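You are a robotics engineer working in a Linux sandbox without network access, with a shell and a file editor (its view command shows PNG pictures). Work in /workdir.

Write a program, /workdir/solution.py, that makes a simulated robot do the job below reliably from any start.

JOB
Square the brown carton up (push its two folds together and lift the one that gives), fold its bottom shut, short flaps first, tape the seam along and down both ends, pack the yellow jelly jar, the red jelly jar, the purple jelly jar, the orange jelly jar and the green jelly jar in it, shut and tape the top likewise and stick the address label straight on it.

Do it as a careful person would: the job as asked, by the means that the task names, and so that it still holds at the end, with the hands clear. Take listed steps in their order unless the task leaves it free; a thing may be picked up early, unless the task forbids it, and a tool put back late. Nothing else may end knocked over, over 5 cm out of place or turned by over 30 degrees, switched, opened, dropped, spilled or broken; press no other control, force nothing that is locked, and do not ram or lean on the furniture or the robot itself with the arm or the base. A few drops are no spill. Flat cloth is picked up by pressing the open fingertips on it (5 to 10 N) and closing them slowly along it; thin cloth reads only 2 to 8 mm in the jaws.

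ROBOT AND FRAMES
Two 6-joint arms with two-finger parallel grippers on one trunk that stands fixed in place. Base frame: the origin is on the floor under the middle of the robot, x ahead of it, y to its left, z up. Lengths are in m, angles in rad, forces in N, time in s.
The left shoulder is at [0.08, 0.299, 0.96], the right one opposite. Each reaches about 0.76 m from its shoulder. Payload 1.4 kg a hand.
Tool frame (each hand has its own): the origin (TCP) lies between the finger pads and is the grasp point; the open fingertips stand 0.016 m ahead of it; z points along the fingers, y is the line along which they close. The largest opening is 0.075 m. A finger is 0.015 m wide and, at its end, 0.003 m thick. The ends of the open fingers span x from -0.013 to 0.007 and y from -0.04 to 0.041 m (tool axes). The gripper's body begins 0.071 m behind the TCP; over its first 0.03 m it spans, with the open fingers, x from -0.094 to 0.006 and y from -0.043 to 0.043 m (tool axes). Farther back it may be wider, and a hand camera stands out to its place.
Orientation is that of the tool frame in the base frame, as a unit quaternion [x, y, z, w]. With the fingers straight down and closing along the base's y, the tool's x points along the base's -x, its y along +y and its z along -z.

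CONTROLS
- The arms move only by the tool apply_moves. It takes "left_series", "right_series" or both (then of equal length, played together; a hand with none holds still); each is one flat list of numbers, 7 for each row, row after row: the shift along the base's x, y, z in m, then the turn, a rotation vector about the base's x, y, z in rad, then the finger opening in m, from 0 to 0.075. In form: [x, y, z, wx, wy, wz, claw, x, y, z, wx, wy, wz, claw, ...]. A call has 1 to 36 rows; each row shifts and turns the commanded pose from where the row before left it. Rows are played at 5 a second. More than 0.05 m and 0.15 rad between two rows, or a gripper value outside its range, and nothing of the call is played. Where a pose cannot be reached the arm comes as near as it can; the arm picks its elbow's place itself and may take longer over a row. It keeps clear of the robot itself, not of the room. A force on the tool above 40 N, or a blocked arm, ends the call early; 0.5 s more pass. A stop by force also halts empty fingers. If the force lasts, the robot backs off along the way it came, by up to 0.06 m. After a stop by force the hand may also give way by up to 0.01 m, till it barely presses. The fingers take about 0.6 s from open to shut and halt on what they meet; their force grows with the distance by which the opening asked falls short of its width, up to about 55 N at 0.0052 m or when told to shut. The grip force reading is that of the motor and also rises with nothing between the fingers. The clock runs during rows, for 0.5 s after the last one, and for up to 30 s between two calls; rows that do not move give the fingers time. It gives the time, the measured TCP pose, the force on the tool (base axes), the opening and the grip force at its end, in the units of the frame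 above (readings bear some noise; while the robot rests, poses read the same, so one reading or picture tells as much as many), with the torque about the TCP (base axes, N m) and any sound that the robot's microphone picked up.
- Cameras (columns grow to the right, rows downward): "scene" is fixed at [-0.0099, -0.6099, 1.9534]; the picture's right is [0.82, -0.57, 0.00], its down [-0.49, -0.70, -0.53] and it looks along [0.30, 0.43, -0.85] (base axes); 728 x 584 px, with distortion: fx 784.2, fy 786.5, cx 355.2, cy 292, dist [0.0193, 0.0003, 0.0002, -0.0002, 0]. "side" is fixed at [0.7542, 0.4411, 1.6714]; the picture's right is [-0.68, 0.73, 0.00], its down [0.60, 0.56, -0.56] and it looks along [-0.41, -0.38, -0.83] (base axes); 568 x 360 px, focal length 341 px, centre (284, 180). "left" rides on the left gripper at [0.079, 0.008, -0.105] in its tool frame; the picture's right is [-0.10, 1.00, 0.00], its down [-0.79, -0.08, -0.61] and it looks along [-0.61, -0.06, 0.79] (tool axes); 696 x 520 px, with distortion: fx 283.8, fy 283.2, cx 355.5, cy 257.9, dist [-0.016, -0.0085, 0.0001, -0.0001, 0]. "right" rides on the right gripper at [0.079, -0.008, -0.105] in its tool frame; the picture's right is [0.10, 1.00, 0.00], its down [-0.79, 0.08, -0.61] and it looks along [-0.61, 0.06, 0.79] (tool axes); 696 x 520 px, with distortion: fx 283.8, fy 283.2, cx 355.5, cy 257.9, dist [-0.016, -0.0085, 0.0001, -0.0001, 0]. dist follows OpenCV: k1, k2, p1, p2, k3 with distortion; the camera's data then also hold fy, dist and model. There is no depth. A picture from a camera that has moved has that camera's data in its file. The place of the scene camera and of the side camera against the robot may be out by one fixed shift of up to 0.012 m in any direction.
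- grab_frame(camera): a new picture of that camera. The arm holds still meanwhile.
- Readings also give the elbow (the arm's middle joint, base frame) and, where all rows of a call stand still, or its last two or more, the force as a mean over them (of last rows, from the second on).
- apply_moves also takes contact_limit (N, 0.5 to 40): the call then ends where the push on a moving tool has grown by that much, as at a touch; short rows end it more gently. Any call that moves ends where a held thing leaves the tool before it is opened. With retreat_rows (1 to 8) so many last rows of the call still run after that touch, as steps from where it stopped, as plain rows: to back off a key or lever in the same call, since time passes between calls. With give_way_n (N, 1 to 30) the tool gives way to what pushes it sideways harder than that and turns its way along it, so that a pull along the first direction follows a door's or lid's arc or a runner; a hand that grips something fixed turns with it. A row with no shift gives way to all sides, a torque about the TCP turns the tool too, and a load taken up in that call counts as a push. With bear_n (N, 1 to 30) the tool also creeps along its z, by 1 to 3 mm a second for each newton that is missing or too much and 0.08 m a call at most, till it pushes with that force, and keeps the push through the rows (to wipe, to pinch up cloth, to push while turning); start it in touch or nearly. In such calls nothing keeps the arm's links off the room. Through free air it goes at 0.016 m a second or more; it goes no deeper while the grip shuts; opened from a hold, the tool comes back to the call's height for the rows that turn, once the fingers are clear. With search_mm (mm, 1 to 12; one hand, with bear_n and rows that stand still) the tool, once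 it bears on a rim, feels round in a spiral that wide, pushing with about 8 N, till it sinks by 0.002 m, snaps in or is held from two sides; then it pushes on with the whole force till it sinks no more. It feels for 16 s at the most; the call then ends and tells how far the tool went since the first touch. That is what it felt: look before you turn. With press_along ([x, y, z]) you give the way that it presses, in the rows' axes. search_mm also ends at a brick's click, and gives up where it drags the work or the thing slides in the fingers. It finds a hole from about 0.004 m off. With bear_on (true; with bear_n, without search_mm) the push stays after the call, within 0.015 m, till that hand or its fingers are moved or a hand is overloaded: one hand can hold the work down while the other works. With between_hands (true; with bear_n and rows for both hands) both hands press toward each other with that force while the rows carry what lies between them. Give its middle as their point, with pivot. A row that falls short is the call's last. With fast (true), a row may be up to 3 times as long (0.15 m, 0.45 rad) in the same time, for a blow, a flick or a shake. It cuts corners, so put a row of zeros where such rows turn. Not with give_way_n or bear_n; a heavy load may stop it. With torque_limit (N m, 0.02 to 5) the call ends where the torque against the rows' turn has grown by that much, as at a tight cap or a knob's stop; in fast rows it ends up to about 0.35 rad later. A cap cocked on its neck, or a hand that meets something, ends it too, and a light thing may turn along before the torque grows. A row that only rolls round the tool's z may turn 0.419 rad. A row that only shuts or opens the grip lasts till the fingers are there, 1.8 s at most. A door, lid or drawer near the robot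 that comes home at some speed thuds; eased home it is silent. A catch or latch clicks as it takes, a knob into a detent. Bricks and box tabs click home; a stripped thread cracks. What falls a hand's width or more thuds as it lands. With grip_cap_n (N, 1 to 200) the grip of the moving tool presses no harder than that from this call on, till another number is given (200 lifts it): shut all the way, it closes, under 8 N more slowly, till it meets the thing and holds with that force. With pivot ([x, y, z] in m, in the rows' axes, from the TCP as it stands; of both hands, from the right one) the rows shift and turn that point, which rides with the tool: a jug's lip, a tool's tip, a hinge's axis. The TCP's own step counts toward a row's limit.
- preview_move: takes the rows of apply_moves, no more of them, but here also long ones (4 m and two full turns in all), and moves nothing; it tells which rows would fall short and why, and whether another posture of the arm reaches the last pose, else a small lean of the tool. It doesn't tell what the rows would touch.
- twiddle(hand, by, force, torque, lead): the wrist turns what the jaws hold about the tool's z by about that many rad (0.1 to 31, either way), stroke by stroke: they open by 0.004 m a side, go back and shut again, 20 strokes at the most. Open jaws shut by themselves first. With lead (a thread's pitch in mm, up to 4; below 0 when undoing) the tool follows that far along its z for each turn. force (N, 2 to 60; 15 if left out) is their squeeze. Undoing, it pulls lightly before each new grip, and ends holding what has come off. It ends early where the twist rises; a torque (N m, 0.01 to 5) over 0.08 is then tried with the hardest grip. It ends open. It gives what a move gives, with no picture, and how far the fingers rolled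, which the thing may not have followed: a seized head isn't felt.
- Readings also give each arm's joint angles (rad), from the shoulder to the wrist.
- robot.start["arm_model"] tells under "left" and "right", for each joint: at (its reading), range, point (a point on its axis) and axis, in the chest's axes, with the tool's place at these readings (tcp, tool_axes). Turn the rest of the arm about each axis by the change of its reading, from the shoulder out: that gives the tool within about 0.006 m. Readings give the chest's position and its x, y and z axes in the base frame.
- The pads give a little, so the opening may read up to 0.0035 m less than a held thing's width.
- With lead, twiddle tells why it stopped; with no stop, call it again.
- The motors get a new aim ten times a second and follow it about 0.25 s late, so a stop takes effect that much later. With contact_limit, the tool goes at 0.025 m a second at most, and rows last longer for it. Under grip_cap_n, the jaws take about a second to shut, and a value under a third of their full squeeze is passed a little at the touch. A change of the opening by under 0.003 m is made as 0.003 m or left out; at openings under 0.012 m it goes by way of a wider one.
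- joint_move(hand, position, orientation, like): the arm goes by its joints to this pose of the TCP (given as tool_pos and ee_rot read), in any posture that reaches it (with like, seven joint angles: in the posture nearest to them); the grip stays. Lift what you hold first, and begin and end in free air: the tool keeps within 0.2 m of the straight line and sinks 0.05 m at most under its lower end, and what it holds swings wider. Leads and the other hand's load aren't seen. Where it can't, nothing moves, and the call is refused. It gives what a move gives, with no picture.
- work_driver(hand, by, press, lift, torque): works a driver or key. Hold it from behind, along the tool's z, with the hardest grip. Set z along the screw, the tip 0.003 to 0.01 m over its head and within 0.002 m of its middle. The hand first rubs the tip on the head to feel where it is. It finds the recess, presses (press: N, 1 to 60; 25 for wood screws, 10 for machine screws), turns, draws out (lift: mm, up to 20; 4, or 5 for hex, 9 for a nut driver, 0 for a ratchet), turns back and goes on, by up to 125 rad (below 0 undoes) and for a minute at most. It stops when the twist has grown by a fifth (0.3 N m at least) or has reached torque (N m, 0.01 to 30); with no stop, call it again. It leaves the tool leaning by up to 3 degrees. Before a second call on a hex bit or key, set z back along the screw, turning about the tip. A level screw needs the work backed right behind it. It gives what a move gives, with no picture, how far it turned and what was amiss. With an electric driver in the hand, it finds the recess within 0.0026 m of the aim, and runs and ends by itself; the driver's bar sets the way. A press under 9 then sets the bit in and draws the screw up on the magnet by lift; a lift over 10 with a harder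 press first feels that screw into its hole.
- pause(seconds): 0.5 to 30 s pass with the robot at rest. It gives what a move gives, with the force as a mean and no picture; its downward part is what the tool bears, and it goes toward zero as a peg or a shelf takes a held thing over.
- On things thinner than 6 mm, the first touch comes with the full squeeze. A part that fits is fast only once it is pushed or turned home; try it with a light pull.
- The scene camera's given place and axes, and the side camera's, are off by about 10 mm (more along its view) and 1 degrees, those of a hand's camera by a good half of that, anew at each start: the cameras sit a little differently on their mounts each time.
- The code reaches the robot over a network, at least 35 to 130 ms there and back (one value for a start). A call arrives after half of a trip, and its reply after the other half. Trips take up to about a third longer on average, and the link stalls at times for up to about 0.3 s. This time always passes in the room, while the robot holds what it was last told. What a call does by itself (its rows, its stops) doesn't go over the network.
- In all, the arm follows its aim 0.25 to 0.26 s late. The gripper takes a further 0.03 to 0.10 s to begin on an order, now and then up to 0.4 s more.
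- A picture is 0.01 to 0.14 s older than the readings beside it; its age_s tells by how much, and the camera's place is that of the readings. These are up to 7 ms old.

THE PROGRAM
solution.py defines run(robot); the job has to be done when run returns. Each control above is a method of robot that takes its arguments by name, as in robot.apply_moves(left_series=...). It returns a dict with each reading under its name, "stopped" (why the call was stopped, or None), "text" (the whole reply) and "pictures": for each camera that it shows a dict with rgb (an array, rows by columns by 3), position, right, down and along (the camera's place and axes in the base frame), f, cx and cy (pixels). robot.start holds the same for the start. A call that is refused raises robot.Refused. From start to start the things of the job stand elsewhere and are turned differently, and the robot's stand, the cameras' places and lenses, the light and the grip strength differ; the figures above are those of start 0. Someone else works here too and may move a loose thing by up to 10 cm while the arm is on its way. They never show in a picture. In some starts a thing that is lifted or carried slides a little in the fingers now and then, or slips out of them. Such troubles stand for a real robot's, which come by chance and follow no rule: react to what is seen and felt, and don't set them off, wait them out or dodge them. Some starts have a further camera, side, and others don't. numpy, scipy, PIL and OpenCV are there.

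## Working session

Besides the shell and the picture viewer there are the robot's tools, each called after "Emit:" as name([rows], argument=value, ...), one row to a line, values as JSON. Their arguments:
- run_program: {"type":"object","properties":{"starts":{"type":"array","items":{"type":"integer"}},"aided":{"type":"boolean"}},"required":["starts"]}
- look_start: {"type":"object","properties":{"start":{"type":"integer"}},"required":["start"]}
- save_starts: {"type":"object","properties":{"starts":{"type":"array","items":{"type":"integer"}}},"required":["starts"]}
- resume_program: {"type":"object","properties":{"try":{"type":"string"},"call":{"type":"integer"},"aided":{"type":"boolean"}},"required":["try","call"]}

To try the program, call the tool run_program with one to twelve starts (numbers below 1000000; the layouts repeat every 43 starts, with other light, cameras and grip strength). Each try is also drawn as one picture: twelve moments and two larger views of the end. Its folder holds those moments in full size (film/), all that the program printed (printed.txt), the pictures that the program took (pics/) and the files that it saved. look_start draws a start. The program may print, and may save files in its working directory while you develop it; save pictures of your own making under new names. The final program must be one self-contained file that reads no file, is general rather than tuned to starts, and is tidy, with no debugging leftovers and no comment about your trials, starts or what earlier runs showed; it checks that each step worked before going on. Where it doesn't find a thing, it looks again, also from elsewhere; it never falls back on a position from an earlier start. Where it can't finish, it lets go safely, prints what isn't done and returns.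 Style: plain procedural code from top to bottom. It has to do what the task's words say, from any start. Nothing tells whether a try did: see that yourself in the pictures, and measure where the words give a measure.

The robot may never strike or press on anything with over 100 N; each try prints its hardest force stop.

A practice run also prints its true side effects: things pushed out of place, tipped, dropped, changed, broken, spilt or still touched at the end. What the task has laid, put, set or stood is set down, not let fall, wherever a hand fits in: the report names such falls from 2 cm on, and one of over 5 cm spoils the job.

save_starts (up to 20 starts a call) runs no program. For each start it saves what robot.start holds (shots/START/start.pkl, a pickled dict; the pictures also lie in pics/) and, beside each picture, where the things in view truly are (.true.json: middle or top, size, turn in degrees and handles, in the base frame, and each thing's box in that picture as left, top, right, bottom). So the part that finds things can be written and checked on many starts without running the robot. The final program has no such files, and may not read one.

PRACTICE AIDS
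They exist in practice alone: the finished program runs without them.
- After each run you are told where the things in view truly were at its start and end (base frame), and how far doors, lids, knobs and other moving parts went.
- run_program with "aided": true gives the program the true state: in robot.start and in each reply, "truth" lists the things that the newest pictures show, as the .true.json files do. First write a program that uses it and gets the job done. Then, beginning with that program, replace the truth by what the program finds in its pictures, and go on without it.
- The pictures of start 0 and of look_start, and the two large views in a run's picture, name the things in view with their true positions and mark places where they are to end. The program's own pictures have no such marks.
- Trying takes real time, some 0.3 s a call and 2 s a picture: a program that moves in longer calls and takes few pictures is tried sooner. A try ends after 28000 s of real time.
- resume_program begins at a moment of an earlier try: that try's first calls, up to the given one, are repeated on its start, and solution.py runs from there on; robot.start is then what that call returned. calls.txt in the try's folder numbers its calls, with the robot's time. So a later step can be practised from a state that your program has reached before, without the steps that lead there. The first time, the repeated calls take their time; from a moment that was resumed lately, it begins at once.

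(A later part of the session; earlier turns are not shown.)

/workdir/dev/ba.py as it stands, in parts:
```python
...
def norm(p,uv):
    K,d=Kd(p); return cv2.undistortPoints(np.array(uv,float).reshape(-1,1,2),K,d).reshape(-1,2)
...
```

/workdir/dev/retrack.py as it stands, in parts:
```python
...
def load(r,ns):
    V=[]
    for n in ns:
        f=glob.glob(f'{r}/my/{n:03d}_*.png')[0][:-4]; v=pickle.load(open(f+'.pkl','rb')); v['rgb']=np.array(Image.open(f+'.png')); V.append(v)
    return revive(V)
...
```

```bash
cd /workdir && cat solution.py dev/lib.py && cat logs.sh
```

```text
import sys; sys.path.insert(0,'/workdir/dev')
from lib import *
@main
def run(robot):
    init(robot,'114_start17',151); tape_seam()
# dev harness: production parts + logging, resume, cached calibration
import inspect,glob,os,json,pickle,sys,hashlib,time
for _f in sorted(glob.glob('/workdir/src/*.py')): exec(compile(open(_f).read(),_f,'exec'))
from PIL import Image
np.set_printoptions(precision=3,suppress=True,linewidth=200)
L,R_=LEFT,RIGHT
class D: n=0; hist={}; tag=''; quiet=False
def log(*a):
    with open('log.txt','a') as f: print(*a,file=f)
def truth(name): return [t for t in S.reply.get('truth',[]) if t['name']==name]
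def t2m(p): return S.t2m[0]@vec(*p)+S.t2m[1]
def tsum():
    o={''.join(w[0] for w in t['name'].split()[2:4]):t['now'] for t in S.reply.get('truth',[]) if 'now' in t}
    return ' '.join(f'{k}{v:.0f}' for k,v in sorted(o.items()) if k not in('bw','lw') and (abs(v)>2 or k=='rw'))
def cerr(b):
    "model minus truth: middle (mm, carton axes), yaw, skew, true tilt"
    t=truth('brown carton')
    if not t or not hasattr(S,'t2m') or 'centre' not in t[0]: return None
    c=t2m(t[0]['centre']); k=min((6,9),key=lambda k:np.linalg.norm(b.boxes[k][0]-c))
    w={x['name'].split()[2]:x['now'] for x in S.reply['truth'] if x['name'].endswith(' wall')}
    sk=w.get('right',w.get('left',180-w.get('back',180-b.skew))); sk=sk if k==6 and (b.skew-90)*(sk-90)>-50 or b.skew<60 else 180-sk if b.under>45 else sk
    dy=(b.yaw-t[0]['yaw']-np.degrees(rotvec(S.t2m[0])[2])+90)%180-90; A=rot_z(-rad(dy))@b.axes
    mid=c+(1 if k==6 else -1)*A@vec(HALF_WIDTH*np.cos(rad(sk)),HALF_WIDTH*np.sin(rad(sk))+CARD/2,0)+A[:,2]*WALL/2
    return np.r_[(b.middle-mid)@b.axes*1000,dy,b.skew-sk,t[0]['tilt']]
def terr(b):
    e=cerr(b)
    return '' if e is None else f"err{e[:3].round().astype(int)} y{e[3]:.1f} s{e[4]:.0f} t{e[5]:.0f}".replace('[ ','[')
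def herr(name,p,R):
    "model minus truth (mm, thing axes)"
    if not hasattr(S,'t2m'): return ''
    f=lambda x:str((x*1000).round().astype(int)).replace('[ ','[')
    if name==GUN:
        t=truth('red tape gun')
        if not t or 'handles' not in t[0]: return ''
        a,b=(vec(-.1383,.0499,0)-(t2m(t[0]['centre'])-p)@R),(vec(-.232,.033,0)-(t2m(t[0]['handles'][0])-p)@R)
        return 'h'+f(b)+'r'+f(b+(a-b)*2.5)
    t=truth('address label' if name==LABEL else 'jelly jar'); c=p+R@vec(0,0,0.0325*(name!=LABEL))
    return f(min(((c-t2m(x['centre']))@R for x in t if 'centre' in x),key=np.linalg.norm,default=0*EZ))
def snap():
    D.hist[D.n]=pickle.dumps({k:v for k,v in vars(S).items() if k not in('robot','reply','views')})
    with open('hist.pkl','ab') as f: pickle.dump((D.n,D.hist[D.n]),f)
_call,_play,_look,_anchor=call,play,look,anchor
def call(name,**a):
    snap(); r=_call(name,**a); D.n+=1
    if name=='grab_frame':
        p=r['pictures'][a['camera']]; os.makedirs('my',exist_ok=True); Image.fromarray(p['rgb']).save(f"my/{D.n:03d}_{a['camera']}.png")
    return r
def show(hs,tag=''):
    r=S.reply; out=f"#{D.n} [{r['time_s']:.0f}] {tag} "
    for h in hs:
        p,R=where(h); c,Rc=S.aim[h][:2]
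        out+=f"{h[0].upper()}{p} e{((p-c)*1000).round().astype(int)} r{np.degrees(np.linalg.norm(rotvec(R@Rc.T))):.0f} F{np.round(force(h)).astype(int)} o{opening(h)*1000:.0f} g{r[h+'_gripper_force']:.0f} "
    if r['stopped']: out+=' STOP '+str(r['stopped'])[:80]
    for k in r:
        if 'reach' in k or 'leant' in k or 'sound' in k or 'hear' in k: out+=f' {k[:60] if 'leant' in k else k[:24]}:{str(r[k])[:90]}'
    log(' '.join(out.split()).replace('[ ','['))
def caller(): return [f.function for f in inspect.stack(0)[2:] if f.function not in('move','move_both','go','shift','steer','<listcomp>')][0][:12]
def play(rows,**kw):
    for h,v in rows.items():
        m=min(v,key=lambda w:reserve(h,*w[:2]))
        if reserve(h,*m[:2])<0: log('  !reserve',h,round(reserve(h,*m[:2]),2),motor_angles(h,*m[:2])[0].round(2))
        if reserve(h,*m[:2])<-0.08: raise Trouble('reach')
    r=_play(rows,**kw)
    pickle.dump((D.n,S.command,{k:v for k,v in S.reply.items() if k!='pictures'},caller()),open('replies.pkl','ab'))
    if not D.quiet or r or any('reach' in k or 'leant' in k for k in S.reply): show(rows,caller())
    return r
def note(*a): log(f'{D.n}:',' '.join(' '.join(str(x.round(1) if isinstance(x,np.ndarray) and abs(x).max()>1 else x) for x in a).split()).replace('np.float64',''))
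def look(hand,picture=None):
    v=_look(hand,picture)
    v['file']=os.path.abspath(f'my/{D.n:03d}_{hand}')
    if picture is None: pickle.dump({k:x for k,x in v.items() if k not in('rgb','smooth','free')},open(f"my/{D.n:03d}_{hand}.pkl",'wb'))
    return v
grab=look
def revive(V):
    S.held=getattr(S,'held',{h:balls() for h in HANDS})
    for i,v in enumerate(V):
        v['smooth']=cv2.GaussianBlur(v['rgb'].astype(np.float32),(0,0),0.7); v.setdefault('claw',0.075)
        if 'other arm' in v: v['arms']=v['other arm']
        if 'arms' not in v:
            o=V[i^1] if len(V)==20 else None; v['arms']=arm_balls(o['hand'],o['joints']+S.errors[o['hand']][:6],0.075) if o else balls()
        v['free']=free_pixels(v)
    return V
def lean(V): return [{k:x for k,x in v.items() if k not in('smooth','free')} for v in V]
_follow=follow_carton
def follow_carton(views,box,*spread):
    t0=time.time(); b,sc=_follow(views,box,*spread)
    pickle.dump(([v['file'] for v in views],box,spread,b,S.reply.get('truth',[]),getattr(S,'t2m',None)),open(f'my/{D.n:03d}_track.pkl','wb'))
    note(f'see {sc:.2f} ({b.middle[0]:.3f},{b.middle[1]:.3f}) t{(b.table-S.table)*1000:.0f} y{b.yaw:.0f} s{b.skew:.0f}',b.flaps.round().astype(int),'|',terr(b),tsum())
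    return b,sc
_calibrate=calibrate
def calibrate():
    f=S.cache
    if os.path.exists(f):
        e,S.doubt,S.points,V=pickle.load(open(f,'rb')); S.errors.update(e); S.aim={h:(*where(h),WIDE,NO_PUSH) for h in HANDS}; return revive(V)
    V=_calibrate(); pickle.dump((S.errors,S.doubt,S.points,lean(V)),open(f,'wb')); return V
def init(robot,src=None,n=None):
    begin(robot); D.n=0; D.hist={}; D.quiet=True
    if src:
        src=glob.glob(f'/workdir/runs/{src}*')[0]; f=open(src+'/hist.pkl','rb')
        try:
            while 1: k,v=pickle.load(f); D.hist[k]=v
        except EOFError: pass
        with open('hist.pkl','wb') as g:
            for k in D.hist:
                if k<n: pickle.dump((k,D.hist[k]),g)
        vars(S).update(pickle.loads(D.hist[n])); S.trim={h:v.copy() for h,v in S.trim.items()}; D.n=n; S.grip=getattr(S,'grip',{h:None for h in HANDS}); return
    key=hashlib.md5(repr([robot.start['left_tool_pos'],robot.start['right_tool_pos'],robot.start['pictures']['left']['f']]).encode()).hexdigest()[:8]
    os.makedirs('/workdir/cache',exist_ok=True); S.cache=f'/workdir/cache/{key}.pkl'; log(os.getcwd(),key); f=S.cache+'2'
    if os.path.exists(f):
        vars(S).update(pickle.load(open(f,'rb'))); S.aim={h:(*where(h),WIDE,NO_PUSH) for h in HANDS}; rest(*HANDS)
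    else:
        T0=robot.start.get('truth',[]); n0=note; globals()['note']=lambda *a:None; survey(); globals()['note']=n0
        P=np.array([t['centre'] for t in T0 if t['name'] in('jelly jar','address label') and 'centre' in t])
        if len(P)>2:
            M=np.array([t.p+EZ*0.032*(n!=LABEL) for n,t in S.things.items() if n!=GUN]); Q=M[cdist(P,M).argmin(1)]
            a,b=P-P.mean(0),Q-Q.mean(0); A=rot_z(np.arctan2(np.cross(a,b)[:,2].sum(),(a*b)[:,:2].sum())); S.t2m=(A,Q.mean(0)-A@P.mean(0))
        pickle.dump({k:getattr(S,k) for k in('errors','box','things','table','t2m') if hasattr(S,k)},open(f,'wb'))
def tip(p,R,off=(0,0,0.016)): return np.array(p)-R@np.array(off)
T=0.7345
def main(f):
    def run(robot):
        try: f(robot)
        except BaseException:
            import traceback; e=sys.exc_info(); log('FAIL',repr(e[1])[:300],' < '.join(f'{f.name}:{f.lineno}' for f in traceback.extract_tb(e[2])[::-1]))
        finally: snap(); log('end',D.n,round(S.reply['time_s']))
    return run
def why(hand,ws,boxes=(),others=balls()):
    "per waypoint: reserve(joint) and least gaps in mm (ball index)"
    o=[]
    for w in ws:
        q,st=motor_angles(hand,*w[:2]); m=np.minimum(q-JOINT_LOW,JOINT_HIGH-q); g=pose_balls(hand,w); s=f'r{reserve(hand,*w[:2]):.2f}j{m.argmin() if m.min()<8*st else "S"}'
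        for n,a in (('T',([slab(S.table)],balls())),('R',(ROBOT_BOXES,balls())),('B',(boxes,balls())),('O',([],others))):
            d=gaps(g,*a)
            if d.min()<0.02: k=(d/np.minimum(0.4*g[:,3],0.01)).argmin(); s+=f' {n}{d[k]*1000:.0f}#{k}'
        o.append(s)
    return ' | '.join(o)
#!/bin/bash
# logs of all tries of the newest run (or run $1)
P=${1:-$(ls runs | sort -V | tail -1 | cut -d_ -f1)}
for R in $(ls -d /workdir/runs/${P}_* | sort -V); do echo "== $(basename $R)"; grep -v '^/' $R/log.txt | grep -E "${G:-.}" | cut -c1-${W:-200} | tail -${N:-40}; done
```

```bash
cd /workdir && cat src/i_open.py src/j_close.py
```

```text
# ---------------------------------------------------------------- squaring the carton up
# The lying carton's level frame: origin on the table at the near end of the right wall's lower crease, x into the carton, y to the left.

LIP, PIN, PUSHER, FOLD_ARC, OVERBEND, SPRUNG_BACK = -FLAP, 0.09, -0.0635, 0.145, 110, 43


def ground(box):
    axes = rot_z(rad(box.yaw + 90))
    return frame(vec(*box.boxes[6][0][:2], box.table) - axes @ vec(WALL / 2, HALF_LENGTH, 0), axes)


def lying(floor, skew):
    middle = floor.middle + floor.axes[:, 1] * (HALF_LENGTH - HALF_WIDTH * np.cos(rad(skew)))
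    return carton(*middle[:2], floor.middle[2], np.degrees(rotvec(floor.axes)[2]) - 90, skew, [0] * 4, LYING, 0)


def pin_pose(floor, tilt, inside, z, push=(0, 0, 0)):
    return on(floor, (LIP + inside, PIN, z), pointing(0, tilt, -90), 0.0, push)


def fold_pose(floor, R, angle, push=(0, 0, 0), off=0.0):
    a = rad(angle)
    return on(floor, (PUSHER, -0.011 - off - FOLD_ARC * np.cos(a), max(0.007, FOLD_ARC * np.sin(a) - 0.003)), R, 0.0, push)


def opening_hands(floor):
    """The left hand's tilt and the right hand's axes for opening the carton there, and how well all of it fits."""
    boxes = thing_boxes()
    edges = np.vstack([box_edges(lying(floor, skew).boxes)[0] for skew in (2, 90, OVERBEND)])
    free = gaps(np.c_[edges, np.zeros(len(edges))], boxes).min() / 0.01
    if free < 0.3:
        return None, None, free - 20
    tilt, left = choose((36, 44), lambda t: spare(LEFT, [pin_pose(floor, t, 0, 0.004)], boxes))
    pinning = pose_balls(LEFT, pin_pose(floor, tilt, 0, 0.004))
    R, right = choose([pointing(h, t, -90) for h, t in ((95, 40), (105, 36), (115, 36), (80, 36), (100, 28))], lambda R: min(
        spare(RIGHT, [fold_pose(floor, R, 0, off=0.02), fold_pose(floor, R, 0), fold_pose(floor, R, 60)], boxes, pinning),
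        spare(RIGHT, [fold_pose(floor, R, OVERBEND)], boxes, pinning - (0, 0, 0, 0.012))))
    return tilt, R, min(free, left, right, flap_grip(lying(floor, SPRUNG_BACK))[1])


def sliding_hands(floor, z, press):
    return {h: on(floor, (-0.02, y, z), pointing(-25 * SIDE[h], 18, -60 * SIDE[h]), 0.0, (0, 0, -press)) for h, y in ((LEFT, 0.16), (RIGHT, -0.08))}


def slide_carton():
    """Slides the flat carton under two fingertips to the nearest place where there is room to open it."""
    start, edge = ground(S.box), min(0.335, box_edges(S.box.boxes, 3)[0][:, 0].min())
    middle, boxes = S.box.middle * (1, 1, 0), thing_boxes()

    def moved(x, y, yaw, share=1.0):
        Q = rot_z(rad(share * yaw))
        return frame(middle + share * vec(x, y, 0) + Q @ (start.middle - middle), Q @ start.axes)

    def worth(by):
        if any(by) and min((moved(*by).middle + moved(*by).axes @ (LIP, y, 0))[0] for y in (PIN, -0.15)) < edge:
            return -30
        edges = np.vstack([box_edges(lying(moved(*by, share), 2).boxes)[0] for share in (0.3, 0.6)])
        if any(by) and gaps(np.c_[edges, np.zeros(len(edges))], boxes).min() < 0.003:
            return -30
        return opening_hands(moved(*by))[2] + 0.3 * (not any(by))

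    options = [(x, y, yaw) for x in np.arange(-6, 4) * 0.02 for y in np.arange(-4, 10) * 0.02 for yaw in range(-40, 41, 10)]
    by, value = choose(sorted(options, key=lambda o: np.hypot(o[0], o[1]) + abs(o[2]) * 0.002), worth)
    note("slide", by, round(value, 2))
    if not any(by):
        return False
    for hand, goal in sliding_hands(start, 0.04, 0).items():
        travel(hand, goal)
    steps = [sliding_hands(start, 0.009, 0), *[sliding_hands(moved(*by, share), 0.011, 4) for share in (0, 0.3, 0.6, 1, 1)]]
    move_both({h: [step[h] for step in steps] for h in HANDS}, speed=0.06)
    settle(*HANDS, within=0.003)
    ease(*HANDS)
    move_both({h: [goal] for h, goal in sliding_hands(moved(*by), 0.06, 0).items()}, speed=0.1)
    S.box = lying(moved(*by), 2)
    see_carton(0.012, 4)
    return True


def pin_lip(floor, tilt):
    """Sets the left fingertips on the strip of the lower layer that stands out from under the upper one; tells if they are on it."""
    move(LEFT, pin_pose(floor, tilt, 0.02, 0.022), pin_pose(floor, tilt, 0.02, 0.012, (0, 0, -4)), speed=0.04)
    top = tip_in(floor, LEFT)[2]
    move(LEFT, pin_pose(floor, tilt, 0.02, top + 0.01), pin_pose(floor, tilt, -0.008, top + 0.01), pin_pose(floor, tilt, -0.008, top - 0.004), speed=0.06)
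    settle(LEFT, within=0.001)
    move(LEFT, pin_pose(floor, tilt, 0.003, top - 0.004), pin_pose(floor, tilt, 0.009, top - 0.01), speed=0.015)
    go(LEFT, push=floor.axes @ (1, 0, -6))
    note("lip", top * 1000, tip_in(floor, LEFT) * 1000)
    return 0.005 < top - tip_in(floor, LEFT)[2] < 0.0092


def open_carton():
    """Holds the lower layer down and pushes the right fold up and over, so that the creases keep the carton open."""
    floor = ground(S.box)
    tilt, R, _ = opening_hands(floor)
    travel(LEFT, pin_pose(floor, tilt, -0.01, 0.045))
    travel(RIGHT, backed(fold_pose(floor, R, 0, off=0.015), 0.05))
    see_carton(0.004, 1)
    S.table, moved, floor = S.box.table, np.linalg.norm(ground(S.box).middle - floor.middle), ground(S.box)
    if moved < 0.015 and pin_lip(floor, tilt):
        go(LEFT, push=floor.axes @ (3, 0, -20))
        see_carton(0.004, 1)
        floor = ground(S.box)
        move(RIGHT, fold_pose(floor, R, 0, off=0.005), speed=0.08)
        settle(RIGHT)
        move(RIGHT, fold_pose(floor, R, 0, off=-0.011), speed=0.02)
        move_both({RIGHT: [fold_pose(floor, R, 0, (0, 8, -1))], LEFT: [pose(LEFT, push=floor.axes @ (3, -4, -20))]})
        move(RIGHT, *[fold_pose(floor, R, a, (0, 8, 0)) for a in (6, 12, 20, 30, 40)], speed=0.04)
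        note("fold", tip_in(floor, RIGHT) * 1000, force(RIGHT), tsum())
        move(RIGHT, *[fold_pose(floor, R, a, (0, f, 0)) for a, f in ((50, 7), (65, 5), (80, 5), (95, 5), (OVERBEND, 5))], speed=0.08)
        note("fold", tip_in(floor, RIGHT) * 1000, force(RIGHT), tsum())
        move(RIGHT, *[fold_pose(floor, R, a, (0, f, 0)) for a, f in ((100, 2), (85, 0), (70, 0), (50, 0))], fold_pose(floor, R, 45, off=0.05), speed=0.1)
    ease(LEFT)
    move(LEFT, pin_pose(floor, tilt, -0.02, 0.025), pin_pose(floor, tilt, -0.04, 0.06), speed=0.06)
    rest(LEFT)
    views = [look(camera) for camera in CAMERAS]
    S.box, _ = max((follow_carton(views, lying(floor, skew), 0.01, 3, spread, 2) for skew, spread in ((SPRUNG_BACK, 8), (2, 0))), key=lambda fit: fit[1])


def flap_pose(base, skew, u, tilt, droop=0, claw=0.05):
    """The right hand on the long flap at +w, its jaws turned out of the flap's plane by droop."""
    place = vec(HALF_WIDTH * np.cos(rad(skew)) + u, HALF_WIDTH * np.sin(rad(skew)) + CARD / 2, FLAP - 0.017)
    return base.middle + base.axes @ place, base.axes @ rot_x(-rad(droop)) @ pointing(180, tilt), claw, NO_PUSH


def flap_grip(box):
    """The grip on the lying carton's upper flap as (place along it, tilt, droop), and how well it fits."""
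    def worth(grip):
        goal = flap_pose(box, box.skew, *grip)
        return spare(RIGHT, [goal, backed(goal, 0.05)], thing_boxes())

    return choose([(0.025, tilt, droop) for droop in (12, 20, 30) for tilt in (40, 30, 50)], worth)


def body(box):
    return box.middle - box.axes[:, 2] * WALL / 2


def aloft(box, over, yaw, pitch, gap):
    """The carton's frame, tipped by pitch from standing, with its body over a place and its lowest corner by gap above the table."""
    corners = (np.vstack([m + (CORNERS * half) @ A.T for m, A, half in box.boxes]) - box.middle) @ box.axes
    axes = rot_z(rad(yaw)) @ rot_x(rad(pitch))
    return frame(vec(*(over + axes[:, 2] * WALL / 2)[:2], S.table + gap - (corners @ axes[2]).min()), axes)


def holds(hand, least, most):
    return least < opening(hand) < most and S.reply[hand + "_gripper_force"] > 10


def stand_up(place, yaw):
    """Takes the lying carton by its upper flap, swings it under the hand and sets it down on its far end; the hand keeps hold."""
    grip, _ = flap_grip(S.box)
    travel(RIGHT, backed(flap_pose(S.box, S.box.skew, *grip), 0.05))
    see_carton(0.004, 1, 2, 2, (RIGHT, SCENE))
    box, (u, tilt, droop) = S.box, grip
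    move(RIGHT, flap_pose(box, box.skew, *grip), speed=0.08)
    shift(RIGHT, 0.008 * EZ, speed=0.02, claw=0.0)
    shift(RIGHT, 0.012 * EZ, speed=0.03)
    note("flap", opening(RIGHT), S.reply["right_gripper_force"])
    goal = vec(*place, 0) + rot_z(rad(yaw)) @ (HALF_WIDTH * vec(-np.cos(rad(box.skew)), 1 - np.sin(rad(box.skew)), 0))
    steps = [aloft(box, body(box) + share * (goal - body(box)), box.yaw + share * (yaw - box.yaw), pitch * (90 - droop), gap)
             for share, pitch, gap in ((0, 1, 0.003), (0.1, 0.85, 0.03), (0.4, 0.55, 0.035), (0.8, 0.2, 0.035), (1, 0, 0.03), (1, 0, 0.012), (1, 0, -0.001))]
    path = [flap_pose(step, box.skew, u, tilt, claw=0.0) for step in steps]
    move(RIGHT, *path[:-1], speed=0.1)
    settle(RIGHT)
    move(RIGHT, path[-1], speed=0.03)
    expect(x=goal[0], y=goal[1], yaw=yaw, stance=STANDING)
    see_carton(0.008, 3, 4, 4)


# ---------------------------------------------------------------- folding the flaps shut

LEFT_FLAP, RIGHT_FLAP, NEAR_FLAP, FAR_FLAP = range(4)
CREASE_MOMENT, FLAP_REST = (0.31, 0.31, 0.46, 0.46), 50
ACROSS_FLAT, ACROSS_WIDE = pointing(90, 33, 90), pointing(90, 25)
NEAR_CORNER, STRADDLE, ROOF_FORCE, WEDGED = 0.036, -0.028, 16, 87.5


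def at(u, w, z, R, claw=0.0, push=(0, 0, 0)):
    return on(S.box, (u, w, z), R, claw, push)


def on_flap(flap, angle, r, along, R, claw=0.0, press=0.0, off=0.0):
    """Fingertips on the outside of a flap that stands at this angle, r from its crease; of open jaws, the outer one."""
    out, a, R = (-EX, EX, -EY, EY)[flap], rad(angle), R(angle) if callable(R) else R
    crease = out * HALF_LENGTH - CARD * EZ + along * EY if flap < NEAR_FLAP else out * HALF_WIDTH + along * EX
    face, lies = out * np.cos(a) + EZ * np.sin(a), EZ * np.cos(a) - out * np.sin(a)
    inward = -R[:, 1] * np.sign(R[:, 1] @ out) * claw / 2
    return at(*crease + r * lies + (0.005 + off) * face + inward, R, claw, -press * face)


def endwise(angle):
    """The right hand's axes on its flap: flatter than the flap's normal, so that the soft wrist gives way toward the flap's edge."""
    return pointing(188, np.interp(angle, (15, 100), (82, 55)))


def set_flap(flap, angle):
    expect(flaps=np.where(np.arange(4) == flap, angle, S.box.flaps))


def braced(hand, path):
    """The hand's path, and one on which the other hand stays and takes up its level push."""
    p, R, claw, push = S.aim[OTHER[hand]]
    against = [np.r_[w[3][:2], 0, np.cross(w[0] - p, w[3][:3]) * EZ * holds(OTHER[hand], 0.001, 0.006)] for w in path]
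    return {hand: path, OTHER[hand]: [(p, R, claw, push * (0, 0, 1, 1, 1, 0) - a) for a in against]}


def fold(hand, flap, *touch, end=90, hold=0):
    """The fingertips follow a flap round its crease; they may then press it down to hold the carton."""
    start = S.box.flaps[flap]
    moment, ramp = (CREASE_MOMENT[flap], 15) if start < 10 else (0.85 * CREASE_MOMENT[flap], 35)
    move(hand, on_flap(flap, start, *touch, off=0.012), on_flap(flap, start, *touch, off=-0.002), speed=0.06)
    both = braced(hand, [on_flap(flap, a, *touch, press=moment / touch[0] * min(1, (a - start) / ramp)) for a in np.linspace(start, end, 9)[1:]])
    for k in (0, 2, 4, 6):
        if move_both({h: way[k:k + 2] for h, way in both.items()}, speed=0.04) or np.linalg.norm(where(hand)[0] - S.aim[hand][0]) > 0.035:
            raise Trouble("a flap did not fold")
    if hold:
        go(hand, push=-hold * EZ)
        settle(hand, within=0.004, most=4)
    note("fold", flap, tip_in(S.box, hand) * 1000, tsum())
    set_flap(flap, end)


def unfold(hand, flap, *touch):
    """Lets the flap spring up, and stops clear of it."""
    S.trim[hand] = np.zeros(6)
    move(hand, on_flap(flap, FLAP_REST, *touch, off=0.015), speed=0.06)
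    set_flap(flap, FLAP_REST)


def square_up():
    """While the right hand holds the far wall, the left one pushes the left flap round till the corners are square."""
    def pusher(skew, off, press):
        a = rad(skew)
        out = vec(-np.sin(a), np.cos(a), 0)
        return at(*vec(-HALF_LENGTH - NEAR_CORNER * np.cos(a), HALF_WIDTH - NEAR_CORNER * np.sin(a), 0.058) + off * out, ACROSS_FLAT, 0.0, -press * out)

    skew = S.box.skew
    middle = S.box.middle + S.box.axes @ (HALF_WIDTH * vec(np.cos(rad(skew)), np.sin(rad(skew)) - 1, 0))
    standing = S.box
    expect(x=middle[0], y=middle[1], skew=90)
    squared, first, S.box = S.box, pusher(skew, 0.04, 0), standing
    travel(LEFT, first)
    S.box = squared
    move(LEFT, pusher(skew, 0.006, 0), pusher((skew + 85) / 2, 0.006, 2), pusher(85, 0.006, 2), speed=0.05)


def pinch_flap(hand, u, w, z, R):
    """Takes an upright flap between the jaws."""
    goal = at(*vec(u, w, z) + R @ TIP, R, 0.04)
    travel(hand, backed(goal, 0.05))
    move(hand, goal, speed=0.08)
    settle(hand, within=0.003)
    close(hand)
    if not holds(hand, 0.001, 0.006):
        raise Trouble("a flap was missed")


def let_go_of_flap(hand):
    ease(hand)
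    move(hand, *[pose(hand, claw=0.02)] * 3)
    shift(hand, -0.055 * S.aim[hand][1][:, 2], speed=0.08)


def bend_left_flap():
    """The right hand holds the far flap meanwhile."""
    fold(LEFT, LEFT_FLAP, 0.06, HALF_WIDTH - NEAR_CORNER, ACROSS_FLAT, end=100)
    unfold(LEFT, LEFT_FLAP, 0.055, 0.02, ACROSS_FLAT)
    shift(LEFT, 0.05 * EZ)
    see_carton(0.008, 3, 2, (8, 3, 3, 3))


def change_holding_hand():
    pinch_flap(LEFT, -0.05, -HALF_WIDTH - 0.008, 0.066, pointing(90, 9, -90))
    let_go_of_flap(RIGHT)
    see_carton(0.005, 2, 2, (5, 3, 3, 3))


def fold_right_flap():
    """The left hand holds the near flap meanwhile; the right one ends holding the flap down close to its crease."""
    touch = 0.062, NEAR_CORNER - HALF_WIDTH, endwise
    travel(RIGHT, on_flap(RIGHT_FLAP, S.box.flaps[RIGHT_FLAP], *touch, off=0.025))
    fold(RIGHT, RIGHT_FLAP, *touch, end=100)
    touch = 0.04, 0.005, pointing(188, 68)
    unfold(RIGHT, RIGHT_FLAP, *touch)
    fold(RIGHT, RIGHT_FLAP, *touch, end=100)
    expect(skew=WEDGED)


def straddle_short_flaps():
    """The left hand folds its flap and slides on till it has one short flap under each finger."""
    let_go_of_flap(LEFT)
    touch = 0.058, STRADDLE, rot_y(-rad(10)) @ ACROSS_WIDE, WIDE
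    travel(LEFT, on_flap(LEFT_FLAP, FLAP_REST, *touch, off=0.025))
    see_carton(0.005, 2, 1, (6, 4, 2, 2))
    fold(LEFT, LEFT_FLAP, *touch, end=92)
    move(LEFT, at(-0.004, STRADDLE, 0.003, touch[2], WIDE, (0, 0, -3.5)), speed=0.02)
    move(LEFT, at(-0.002, STRADDLE, -0.005, ACROSS_WIDE, WIDE, (0, 0, -5)), speed=0.02)
    settle(LEFT, within=0.002, most=2)
    ease(RIGHT)
    move(RIGHT, at(0.11, 0, 0.02, pointing(188, 68)), at(0.15, 0.02, 0.06, pointing(180, 68), 0.04), speed=0.07)
    expect(flaps=[95, 95, *S.box.flaps[2:]])
    see_carton(0.005, 2, 0, (2, 2, 2, 2))


def turn_far_flap(angle):
    """The right hand, which grips the far flap, bends it about its crease."""
    (p, R), crease, u = where(RIGHT), S.box.middle + HALF_WIDTH * S.box.axes[:, 1], S.box.axes[:, 0]
    for a in np.linspace(0, rad(angle - S.box.flaps[FAR_FLAP]), 3)[1:]:
        move(RIGHT, (crease + turn(u * a) @ (p - crease), turn(u * a) @ R, 0.0, np.r_[-2 * EZ, 0.35 * u]), speed=0.04)
        if not holds(RIGHT, 0.001, 0.007) or np.linalg.norm(miss(RIGHT)[:3]) > 0.018:
            raise Trouble("the far flap is jammed")
    set_flap(FAR_FLAP, angle)


def fold_long_flaps():
    """The far flap is bent over the short ones first; the left hand ends holding both long flaps down near the left end."""
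    pinch_flap(RIGHT, 0.088, HALF_WIDTH + CARD / 2, 0.052, pointing(180, 70))
    turn_far_flap(42)
    ease(LEFT)
    move(LEFT, at(0, STRADDLE, 0.01, ACROSS_WIDE, WIDE), at(0, STRADDLE - 0.02, 0.05, ACROSS_WIDE, WIDE), at(0, STRADDLE - 0.04, 0.1, ACROSS_WIDE, WIDE), speed=0.06)
    touch = 0.06, 0.0, pointing(75, 35, 90)
    travel(LEFT, on_flap(NEAR_FLAP, S.box.flaps[NEAR_FLAP], *touch, off=0.025))
    fold(LEFT, NEAR_FLAP, *touch, hold=15)
    turn_far_flap(60)
    let_go_of_flap(RIGHT)
    expect(flaps=[90, 90, 90, 28])
    see_carton(0.005, 2, 0, (0, 0, 3, 6))
    touch = 0.058, 0.07, pointing(205, 50)
    travel(RIGHT, on_flap(FAR_FLAP, S.box.flaps[FAR_FLAP], *touch, off=0.025))
    fold(RIGHT, FAR_FLAP, *touch, hold=14)
    unfold(LEFT, NEAR_FLAP, 0.06, 0.0, pointing(75, 35, 90))
    touch = 0.056, -0.065, pointing(90, 8, -90), 0.036
    travel(LEFT, on_flap(NEAR_FLAP, FLAP_REST, *touch, off=0.025))
    see_carton(0.005, 2, 0, (0, 0, 6, 3))
    fold(LEFT, NEAR_FLAP, *touch, hold=ROOF_FORCE)
    ease(RIGHT)
    shift(RIGHT, S.box.axes @ (0.04, 0.02, 0.06), speed=0.06)
    see_carton(0.005, 2, 0, (0, 0, 3, 3))
```

Emit:
resume_program(try="runs/114_start17", call=151, aided=true)

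```text
start 17: the program ran to its end; ended at 376 s after 55 calls; force stops 0; side effects: pc carton front bottom is still touched; pc gun is still touched; picture: runs/115_start17/film.png
truly, at the start (base frame, m): brown carton middle [0.445, 0.085, 0.742], turned -90.0 degrees; jelly jar middle [0.331, 0.439, 0.772], turned 65.0 degrees; brown carton inside top [0.4, 0.085, 0.818], turned -90.0 degrees; jelly jar middle [0.409, 0.342, 0.772], turned -115.0 degrees; jelly jar middle [0.426, 0.441, 0.772], turned -154.0 degrees; jelly jar middle [0.51, -0.43, 0.772], turned -110.0 degrees; jelly jar middle [0.369, -0.496, 0.772], turned 27.0 degrees; address label middle [0.54, 0.305, 0.815], turned -90.0 degrees; red tape gun middle [0.489, -0.303, 0.769], turned 5.0 degrees; parcel twine middle [0.61, -0.49, 0.778], turned -90.0 degrees; brown carton right bottom flap middle [0.36, -0.1, 0.744], turned to -0.0 degrees (shut 90.0, open 0.0); gift tag box middle [0.57, 0.535, 0.755], turned -82.0 degrees; brown carton right wall middle [0.445, -0.1, 0.744], turned to 2.0 degrees (shut 90.0, open 0.0); brown carton back bottom flap middle [0.356, -0.065, 0.751], turned to 0.0 degrees (shut 90.0, open 0.0); brown carton back wall middle [0.445, -0.065, 0.751], turned to 178.0 degrees (shut 90.0, open 0.0); label feeder middle [0.566, 0.305, 0.777], turned -90.0 degrees
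truly, at the end (base frame, m): brown carton middle [0.361, 0.062, 0.866], turned -123.0 degrees; jelly jar middle [0.331, 0.439, 0.772], turned 65.0 degrees; brown carton inside top [0.425, 0.02, 0.911], turned -123.0 degrees; jelly jar middle [0.409, 0.342, 0.772], turned -115.0 degrees; jelly jar middle [0.426, 0.441, 0.772], turned -154.0 degrees; jelly jar middle [0.51, -0.43, 0.772], turned -110.0 degrees; jelly jar middle [0.369, -0.496, 0.772], turned 27.0 degrees; address label middle [0.54, 0.305, 0.815], turned -90.0 degrees; brown carton right bottom flap middle [0.384, -0.043, 0.913], turned to 90.0 degrees (shut 90.0, open 0.0); brown carton right wall middle [0.363, -0.075, 0.866], turned to 89.0 degrees (shut 90.0, open 0.0); brown carton back bottom flap middle [0.456, -0.003, 0.917], turned to 90.3 degrees (shut 90.0, open 0.0); brown carton front bottom flap middle [0.393, 0.041, 0.917], turned to 90.3 degrees (shut 90.0, open 0.0); red tape gun middle [0.545, 0.217, 0.998], turned -123.0 degrees; brown carton back wall middle [0.488, -0.024, 0.866], turned to 91.0 degrees (shut 90.0, open 0.0); brown carton left bottom flap middle [0.464, 0.081, 0.913], turned to 90.0 degrees (shut 90.0, open 0.0); brown carton right top flap middle [0.363, -0.074, 0.782], turned to 0.6 degrees (shut 90.0, open 0.0)
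truly, parts that move: brown carton right bottom flap turns from 90 (shut) to 0 (open) degrees: -0 at the start, -1.3 to 111.2 on the way, 90 at the end; brown carton right wall turns from 90 (shut) to 0 (open) degrees: 2 at the start, 2 to 109.8 on the way, 89 at the end; brown carton back bottom flap turns from 90 (shut) to 0 (open) degrees: 0 at the start, -8.2 to 90.3 on the way, 90.3 at the end; brown carton back wall turns from 90 (shut) to 0 (open) degrees: 178 at the start, 70.2 to 178 on the way, 91 at the end; brown carton left bottom flap turns from 90 (shut) to 0 (open) degrees: 0 at the start, -0.1 to 101.8 on the way, 90 at the end; brown carton front bottom flap turns from 90 (shut) to 0 (open) degrees: 0 at the start, -8.9 to 90.3 on the way, 90.3 at the end; brown carton left wall turns from 90 (shut) to 0 (open) degrees: 2 at the start, 2 to 109.8 on the way, 89 at the end; brown carton left top flap turns from 90 (shut) to 0 (open) degrees: 0 at the start, -0.6 to 0 on the way, -0.5 at the end
```

```bash
cd /workdir && ./logs.sh; ls runs/115_start17 runs/115_start17/film
```

```text
== 115_start17
154: tape gun 0.68 0.75
154: thing tape gun h[0 -5 -1]r[-1 -2 -1]
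163: see 0.60 (0.436,0.037) t-0 y-120 s87 [90 90 93 90] | err[-1 -1 1] y1.8 s-2 t90 bb85 fb90 lb90 rb90
170: roll [127. 2. -44.] h[2 -3 -4]r[1 -1 -4] err[-1 -1 1] y1.8 s-2 t90
171: roll [129. -5. -38.] h[4 0 -3]r[3 2 1] err[-1 -1 1] y1.8 s-2 t90 rip
172: roll [125. -0. -1.] h[2 -5 -4]r[0 -3 -1] err[-1 -1 1] y1.8 s-2 t90 rip
173: roll [87. 1. 20.] h[1 -4 -5]r[1 -2 -6] err[-1 -1 1] y1.8 s-2 t90
174: roll [99. 5. 16.] h[-3 -4 -5]r[-5 1 -8] err[-1 -1 1] y1.8 s-2 t90 rip
175: roll [82. 5. 15.] h[-3 -3 -5]r[-5 1 -7] err[-1 -1 1] y1.8 s-2 t90
176: roll [65. 6. 16.] h[-3 -3 -6]r[-3 2 -10] err[-1 -1 1] y1.8 s-2 t90 rip
177: roll [47. 5. 15.] h[-3 -3 -5]r[-2 2 -9] err[-1 -1 1] y1.8 s-2 t90 rip
178: roll [30. 4. 15.] h[-3 -3 -5]r[-2 2 -9] err[-1 -1 1] y1.8 s-2 t90 rip
179: roll [22. -1. 29.] h[1 -4 -3]r[1 1 -4] err[-1 -1 1] y1.8 s-2 t90
180: roll [ 74. 2. 118.] h[2 -4 -6]r[2 -1 -5] err[-1 -1 1] y1.8 s-2 t90 snap
197: see 0.65 (0.435,0.033) t0 y-121 s87 [90 90 93 90] | err[3 0 2] y1.1 s-2 t90 bb90 fb90 lb90 rb90 rw89
204: roll [-127. 2. -42.] h[2 -2 5]r[2 -4 -9] err[3 0 2] y1.1 s-2 t90
205: roll [-118. -0. -30.] h[2 -1 6]r[1 -2 -9] err[-6 2 -6] y1.1 s-2 t90 rip
#206 [376] roll L[0.57 0.249 1.086] e[0 0 0] r0 F[0 0 -3] o22 g56 R[0.396 -0.04 0.93 ] e[-2 -2 -4] r1 F[-1 -1 -1] o40 g0 STOP stopped in row 8 (right hand): the arm was blocked (hand on something outs
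FAIL Trouble('the tape gun was stopped') roll:80 < tape_end_wall:94 < lay_strip:102 < tape_seam:140 < run:5 < run:122
end 206 376
runs/115_start17:
calls.txt
film
film.png
hist.pkl
log.txt
my
pics
printed.txt
replies.pkl
solution.py

runs/115_start17/film:
00_0s.png
01_20s.png
02_49s.png
03_76s.png
04_112s.png
05_139s.png
06_173s.png
07_204s.png
08_262s.png
09_286s.png
10_341s.png
11_376s.png
```

View /workdir/runs/115_start17/film.png

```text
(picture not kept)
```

```bash
cd /workdir && tail -3 runs/115_start17/calls.txt | cut -c1-400; python3 - <<'E'
import pickle,numpy as np
np.set_printoptions(precision=3,suppress=True,linewidth=200)
f=open('runs/115_start17/replies.pkl','rb')
try:
    while 1:
        n,c,r,w=pickle.load(f)
        if n>=198:
            from scipy.spatial.transform import Rotation as Ro
            print(n,w,[ (h,(c[h][0]-r[h+'_tool_pos'])*1000, np.degrees((Ro.from_matrix(c[h][1])*Ro.from_quat(r[h+'_ee_rot']).inv()).as_rotvec()).round(), r[h+'_ft_force']) for h in ('right',)], r['stopped'])
except EOFError: pass
E
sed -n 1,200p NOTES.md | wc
```

```text
204 371.5 s apply_moves
205 373.1 s apply_moves
206 375.9 s apply_moves
198 press_top [('right', array([-2.637,  0.774, -4.938]), array([-0.,  1.,  0.]), [0.1, -0.8, 2.9])] None
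199 press_top [('right', array([-63.513, -43.828, -65.227]), array([-12.,  16.,  -1.]), [1.0, 0.5, 15.1])] None
200 tape_end_wal [('right', array([-64.513, -44.628, -65.027]), array([-13.,  17.,  -1.]), [-0.2, 0.0, 16.1])] None
201 settle [('right', array([-64.613, -44.628, -65.027]), array([-13.,  17.,  -1.]), [0.2, 0.5, 16.0])] None
202 settle [('right', array([-64.613, -44.628, -65.027]), array([-13.,  17.,  -1.]), [-0.3, 0.5, 15.7])] None
203 settle [('right', array([-64.613, -44.628, -65.027]), array([-13.,  17.,  -1.]), [1.1, 0.0, 16.6])] None
204 roll [('right', array([-64.613, -44.628, -65.027]), array([-13.,  17.,  -1.]), [0.3, 0.8, 16.1])] None
205 roll [('right', array([-46.193, -31.139, -54.891]), array([-10.,  12.,  -0.]), [-1.5, -1.2, 12.2])] None
206 roll [('right', array([0., 0., 0.]), array([-0.,  0., -0.]), [-1.1, -0.9, -0.8])] stopped in row 8 (right hand): the arm was blocked (hand on something outside); the commanded pose is now the measured one
     36    1300    7725
```

```bash
cd /workdir && ls -d runs/{096,098,099,100,101}* && tail -n +4 runs/098*/solution.py | cut -c1-220; tail -n +4 runs/099*/solution.py | cut -c1-220; grep -rh "blocked" runs/*/log.txt | cut -c1-260 | tail -12
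```

```text
runs/096_start17
runs/098_start17
runs/099_start17
runs/100_start17
runs/101_start17
def run(robot):
    init(robot,'097',207); D.quiet=False; S.table=T
    A=rot_z(rad(-81+2.1+90)); c=t2m((0.425,-0.008,0.895))
    S.box=SimpleNamespace(middle=c+A@vec(-0.0505,0,-0.0768),axes=np.column_stack([-A[:,1],EZ,-A[:,0]]),skew=90,flaps=[0]*4,under=90)
    G=pointing(30,90,90); a0=22; R=A@rot_y(rad(a0))@G; p=c+A@vec(-0.108,-0.015,0)
    travel(R_,pose(R_,p-R[:,2]*0.045,R,0.06)); settle(R_); go(R_,p,speed=0.08); grab(R_)
    move(R_,pose(R_,p+vec(0,0,0.005),claw=0.0),pose(R_,p+vec(0,0,0.015),claw=0.0),speed=0.03)
    B=rot_z(rad(-36)); goal=vec(0.44,0.03,T)+B@vec(0.077,-0.015,0.159)
    path=[pose(R_,vec(x,-0.04,T+z),rot_z(rad(yaw))@rot_y(rad(a))@G) for a,x,z,yaw in ((30,0.36,0.23,5),(45,0.40,0.25,-8),(70,0.44,0.24,-22))]
    move(R_,*path,pose(R_,goal+EZ*0.04,B@rot_y(rad(90))@G),speed=0.1); grab('side')
    go(R_,goal+EZ*0.015); settle(R_); go(R_,goal-EZ*0.002,speed=0.03); move(R_,*[pose(R_,claw=0.03)]*3); shift(R_,-S.aim[R_][1][:,2]*0.05,speed=0.08)
    grab('side'); grab('scene'); grab(L)
    t=truth('address label'); log('   label',t and (t[0]['centre'],t[0]['size'],t[0]['yaw'],t[0]['tilt'],t[0]['foot_top_z']))
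@main
def run(robot):
    init(robot,'096',186); D.quiet=False; S.table=T
    S.box=SimpleNamespace(middle=S.c,axes=S.A,skew=90,flaps=[90]*4,under=0)
    c=t2m((0.54,0.305,0.815)); d=azv(2.1); tips=c-d*(0.057-0.014)
    R=pointing(2,58,90); p=tips-R@TIP
    travel(L,pose(L,p-R[:,2]*0.07,R,0.03)); settle(L); grab(L); grab('side')
    go(L,p-d*0.03,speed=0.06); settle(L); grab(L); go(L,p,speed=0.04); settle(L); grab(L)
    go(L,claw=0.0); move(L,pose(L),pose(L)); grab(L); tl()
    shift(L,vec(-0.01,0,0.015),speed=0.03); grab(L); tl()
    shift(L,vec(-0.02,0,0.04),speed=0.03); grab(L); tl(); grab('side')
    shift(L,vec(-0.02,0,0.06),speed=0.04); grab(L); tl(); grab('side')
#29 [40] R[0.279 -0.205 0.898] e[12 14 -2] r10 F[3 1 0] o22 g56 STOP stopped in row 4 (right hand): the arm was blocked (forearm on the robot's body) right hand out of reach,:row 3 (row 3: the arm would meet the robot's body; short by 0.013 m and 0.035 rad) 
#96 [157] fold L[0.408 0.056 0.936] e[-1 0 -1] r0 F[1 0 0] o75 g0 R[0.379 -0.047 0.92 ] e[-2 -2 -4] r1 F[0 1 2] o0 g43 STOP stopped in row 2 (right hand): the arm was blocked (hand on something outside);
#206 [376] roll L[0.57 0.249 1.086] e[0 0 0] r0 F[0 0 -3] o22 g56 R[0.396 -0.04 0.93 ] e[-2 -2 -4] r1 F[-1 -1 -1] o40 g0 STOP stopped in row 8 (right hand): the arm was blocked (hand on something outside); heard:rip
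```

```bash
cd /workdir && grep -l "hand_over\|handover\|0.085" runs/0[6-9]*/solution.py | tail -5; tail -n +4 runs/096*/solution.py | cut -c1-240
```

```text
runs/077_start17/solution.py
runs/078_start17/solution.py
runs/094_start17/solution.py
runs/095_start17/solution.py
runs/096_start17/solution.py
def run(robot):
    init(robot,'095',166); D.quiet=True
    move(R_,*swing(R_,pose(R_,vec(0.33,-0.3,1.05),pointing(40,45,0),0.06)))
    handover(L,R_); move(L,*swing(L,pose(L,vec(0.36,0.3,1.0),pointing(-40,45,0),0.0))); putgun(); grab('scene'); log(tgun()); retruth(); D.quiet=False
    g={L:sqgrip(L,80,40,90),R_:sqgrip(R_,76,40,270)}; c=cf(0,0,-0.05); A=S.A
    pre=squeeze(c+EZ*0.06,A,g,gap=0.04); move_both({h:swing(h,pre[h]) for h in HANDS})
    move_both(paths(squeeze(c,A,g,gap=0.02)),speed=0.1); settle(L,R_)
    move_both(paths(squeeze(c,A,g),squeeze(c,A,g,7),squeeze(c,A,g,7)),speed=0.04); grab('scene')
    st=lambda a,x,y,z,az,f=7,gap=0: squeeze(vec(x,y,T+z),rot_z(rad(az))@rot_x(-rad(a)),g,f,gap)
    az=np.degrees(np.arctan2(A[1,0],A[0,0]))
    move_both(paths(st(0,c[0],c[1],0.18,az)),speed=0.06)
    move_both(paths(st(22,0.44,0.02,0.2,(az-100)/2),st(45,0.44,0,0.2,-100)),speed=0.06); grab('scene')
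    move_both(paths(st(68,0.43,0,0.19,-92),st(90,0.435,0,0.15,-90)),speed=0.06); grab('scene')
    move_both(paths(st(90,0.435,0,0.078,-90)),speed=0.05)
    move_both(paths(st(90,0.435,0,0.078,-90,0),st(90,0.435,0,0.078,-90,0,0.02),st(90,0.435,0,0.16,-90,0,0.04)),speed=0.05); grab('scene'); grab('side')
```

```bash
cd /workdir && python3 - <<'E'
import pickle,glob,numpy as np
from scipy.spatial.transform import Rotation as Ro
rows=[]
for fn in sorted(glob.glob('runs/*/replies.pkl')):
    f=open(fn,'rb'); prev=None
    try:
        while 1:
            x=pickle.load(f)
            if len(x)<4: break
            n,c,r,w=x
            off={h:(np.linalg.norm(c[h][0]-r[h+'_tool_pos'])*1000,np.degrees((Ro.from_matrix(c[h][1])*Ro.from_quat(r[h+'_ee_rot']).inv()).magnitude())) for h in c}
            if prev and prev[0]==n-1:
                for h in c:
                    mv=np.linalg.norm(c[h][0]-prev[1][h][0])*1000; real=np.linalg.norm(np.array(r[h+'_tool_pos'])-prev[2][h+'_tool_pos'])*1000
                    if (mv>0.2 and min(off[h][0],prev[3][h][0])>50) or (r['stopped'] and h in r['stopped'] and 'blocked' in r['stopped']):
                        rows.append(f"{fn[5:8]} #{n} {w[:8]} {h[0]} off {prev[3][h][0]:.0f}>{off[h][0]:.0f} rot {prev[3][h][1]:.0f}>{off[h][1]:.0f} cmd{mv:.0f} real{real:.0f} dt{r['time_s']-prev[2]['time_s']:.1f} {str(r['stopped'] or '')[:18]}")
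            prev=(n,c,r,off)
    except EOFError: pass
print(len(rows)); print('\n'.join(rows[-32:]))
E
```

```text
112
113 #138 fold l off 79>85 rot 15>16 cmd8 real0 dt1.0 
113 #139 fold l off 85>93 rot 16>18 cmd12 real1 dt1.0 
113 #148 fold r off 87>87 rot 18>18 cmd6 real3 dt1.0 
113 #149 fold r off 87>87 rot 18>18 cmd2 real4 dt1.1 
113 #150 fold r off 87>87 rot 18>18 cmd2 real1 dt1.0 
113 #151 fold r off 87>86 rot 18>17 cmd6 real4 dt0.9 
114 #20 open_car l off 66>56 rot 13>13 cmd34 real2 dt1.3 
114 #75 fold r off 50>56 rot 10>12 cmd13 real9 dt1.1 
114 #84 fold r off 55>52 rot 11>11 cmd3 real1 dt1.1 
114 #85 fold r off 52>51 rot 11>11 cmd1 real1 dt1.1 
114 #114 settle l off 94>92 rot 19>18 cmd6 real2 dt1.1 
114 #115 settle l off 92>92 rot 18>17 cmd6 real2 dt1.0 
114 #116 settle l off 92>91 rot 17>17 cmd4 real1 dt1.1 
114 #128 fold l off 93>84 rot 18>16 cmd15 real2 dt1.1 
114 #129 fold l off 84>80 rot 16>15 cmd6 real1 dt1.1 
114 #130 fold l off 80>86 rot 15>16 cmd9 real0 dt1.1 
114 #131 fold l off 86>94 rot 16>18 cmd13 real1 dt1.1 
114 #133 settle r off 75>76 rot 16>16 cmd6 real3 dt1.1 
114 #134 settle r off 76>76 rot 16>16 cmd4 real5 dt1.0 
114 #142 fold r off 76>76 rot 17>17 cmd7 real7 dt1.0 
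114 #143 fold r off 76>75 rot 17>17 cmd2 real3 dt1.1 
114 #144 fold r off 75>75 rot 17>17 cmd2 real1 dt1.0 
114 #145 fold r off 75>74 rot 17>16 cmd7 real3 dt1.1 
114 #172 roll l off 61>72 rot 12>15 cmd33 real3 dt1.7 
114 #181 roll l off 72>92 rot 14>19 cmd33 real3 dt1.6 
114 #190 roll l off 85>102 rot 18>21 cmd33 real10 dt1.7 
114 #199 roll l off 93>99 rot 19>20 cmd33 real23 dt1.9 
114 #208 roll l off 92>82 rot 19>16 cmd33 real39 dt1.9 
115 #171 roll l off 61>72 rot 12>15 cmd33 real3 dt1.6 
115 #172 roll l off 72>61 rot 15>12 cmd33 real3 dt2.3 
115 #205 roll r off 102>78 rot 21>16 cmd38 real14 dt1.6 
115 #206 roll r off 78>0 rot 16>0 cmd82 real4 dt2.8 stopped in row 8 (
```

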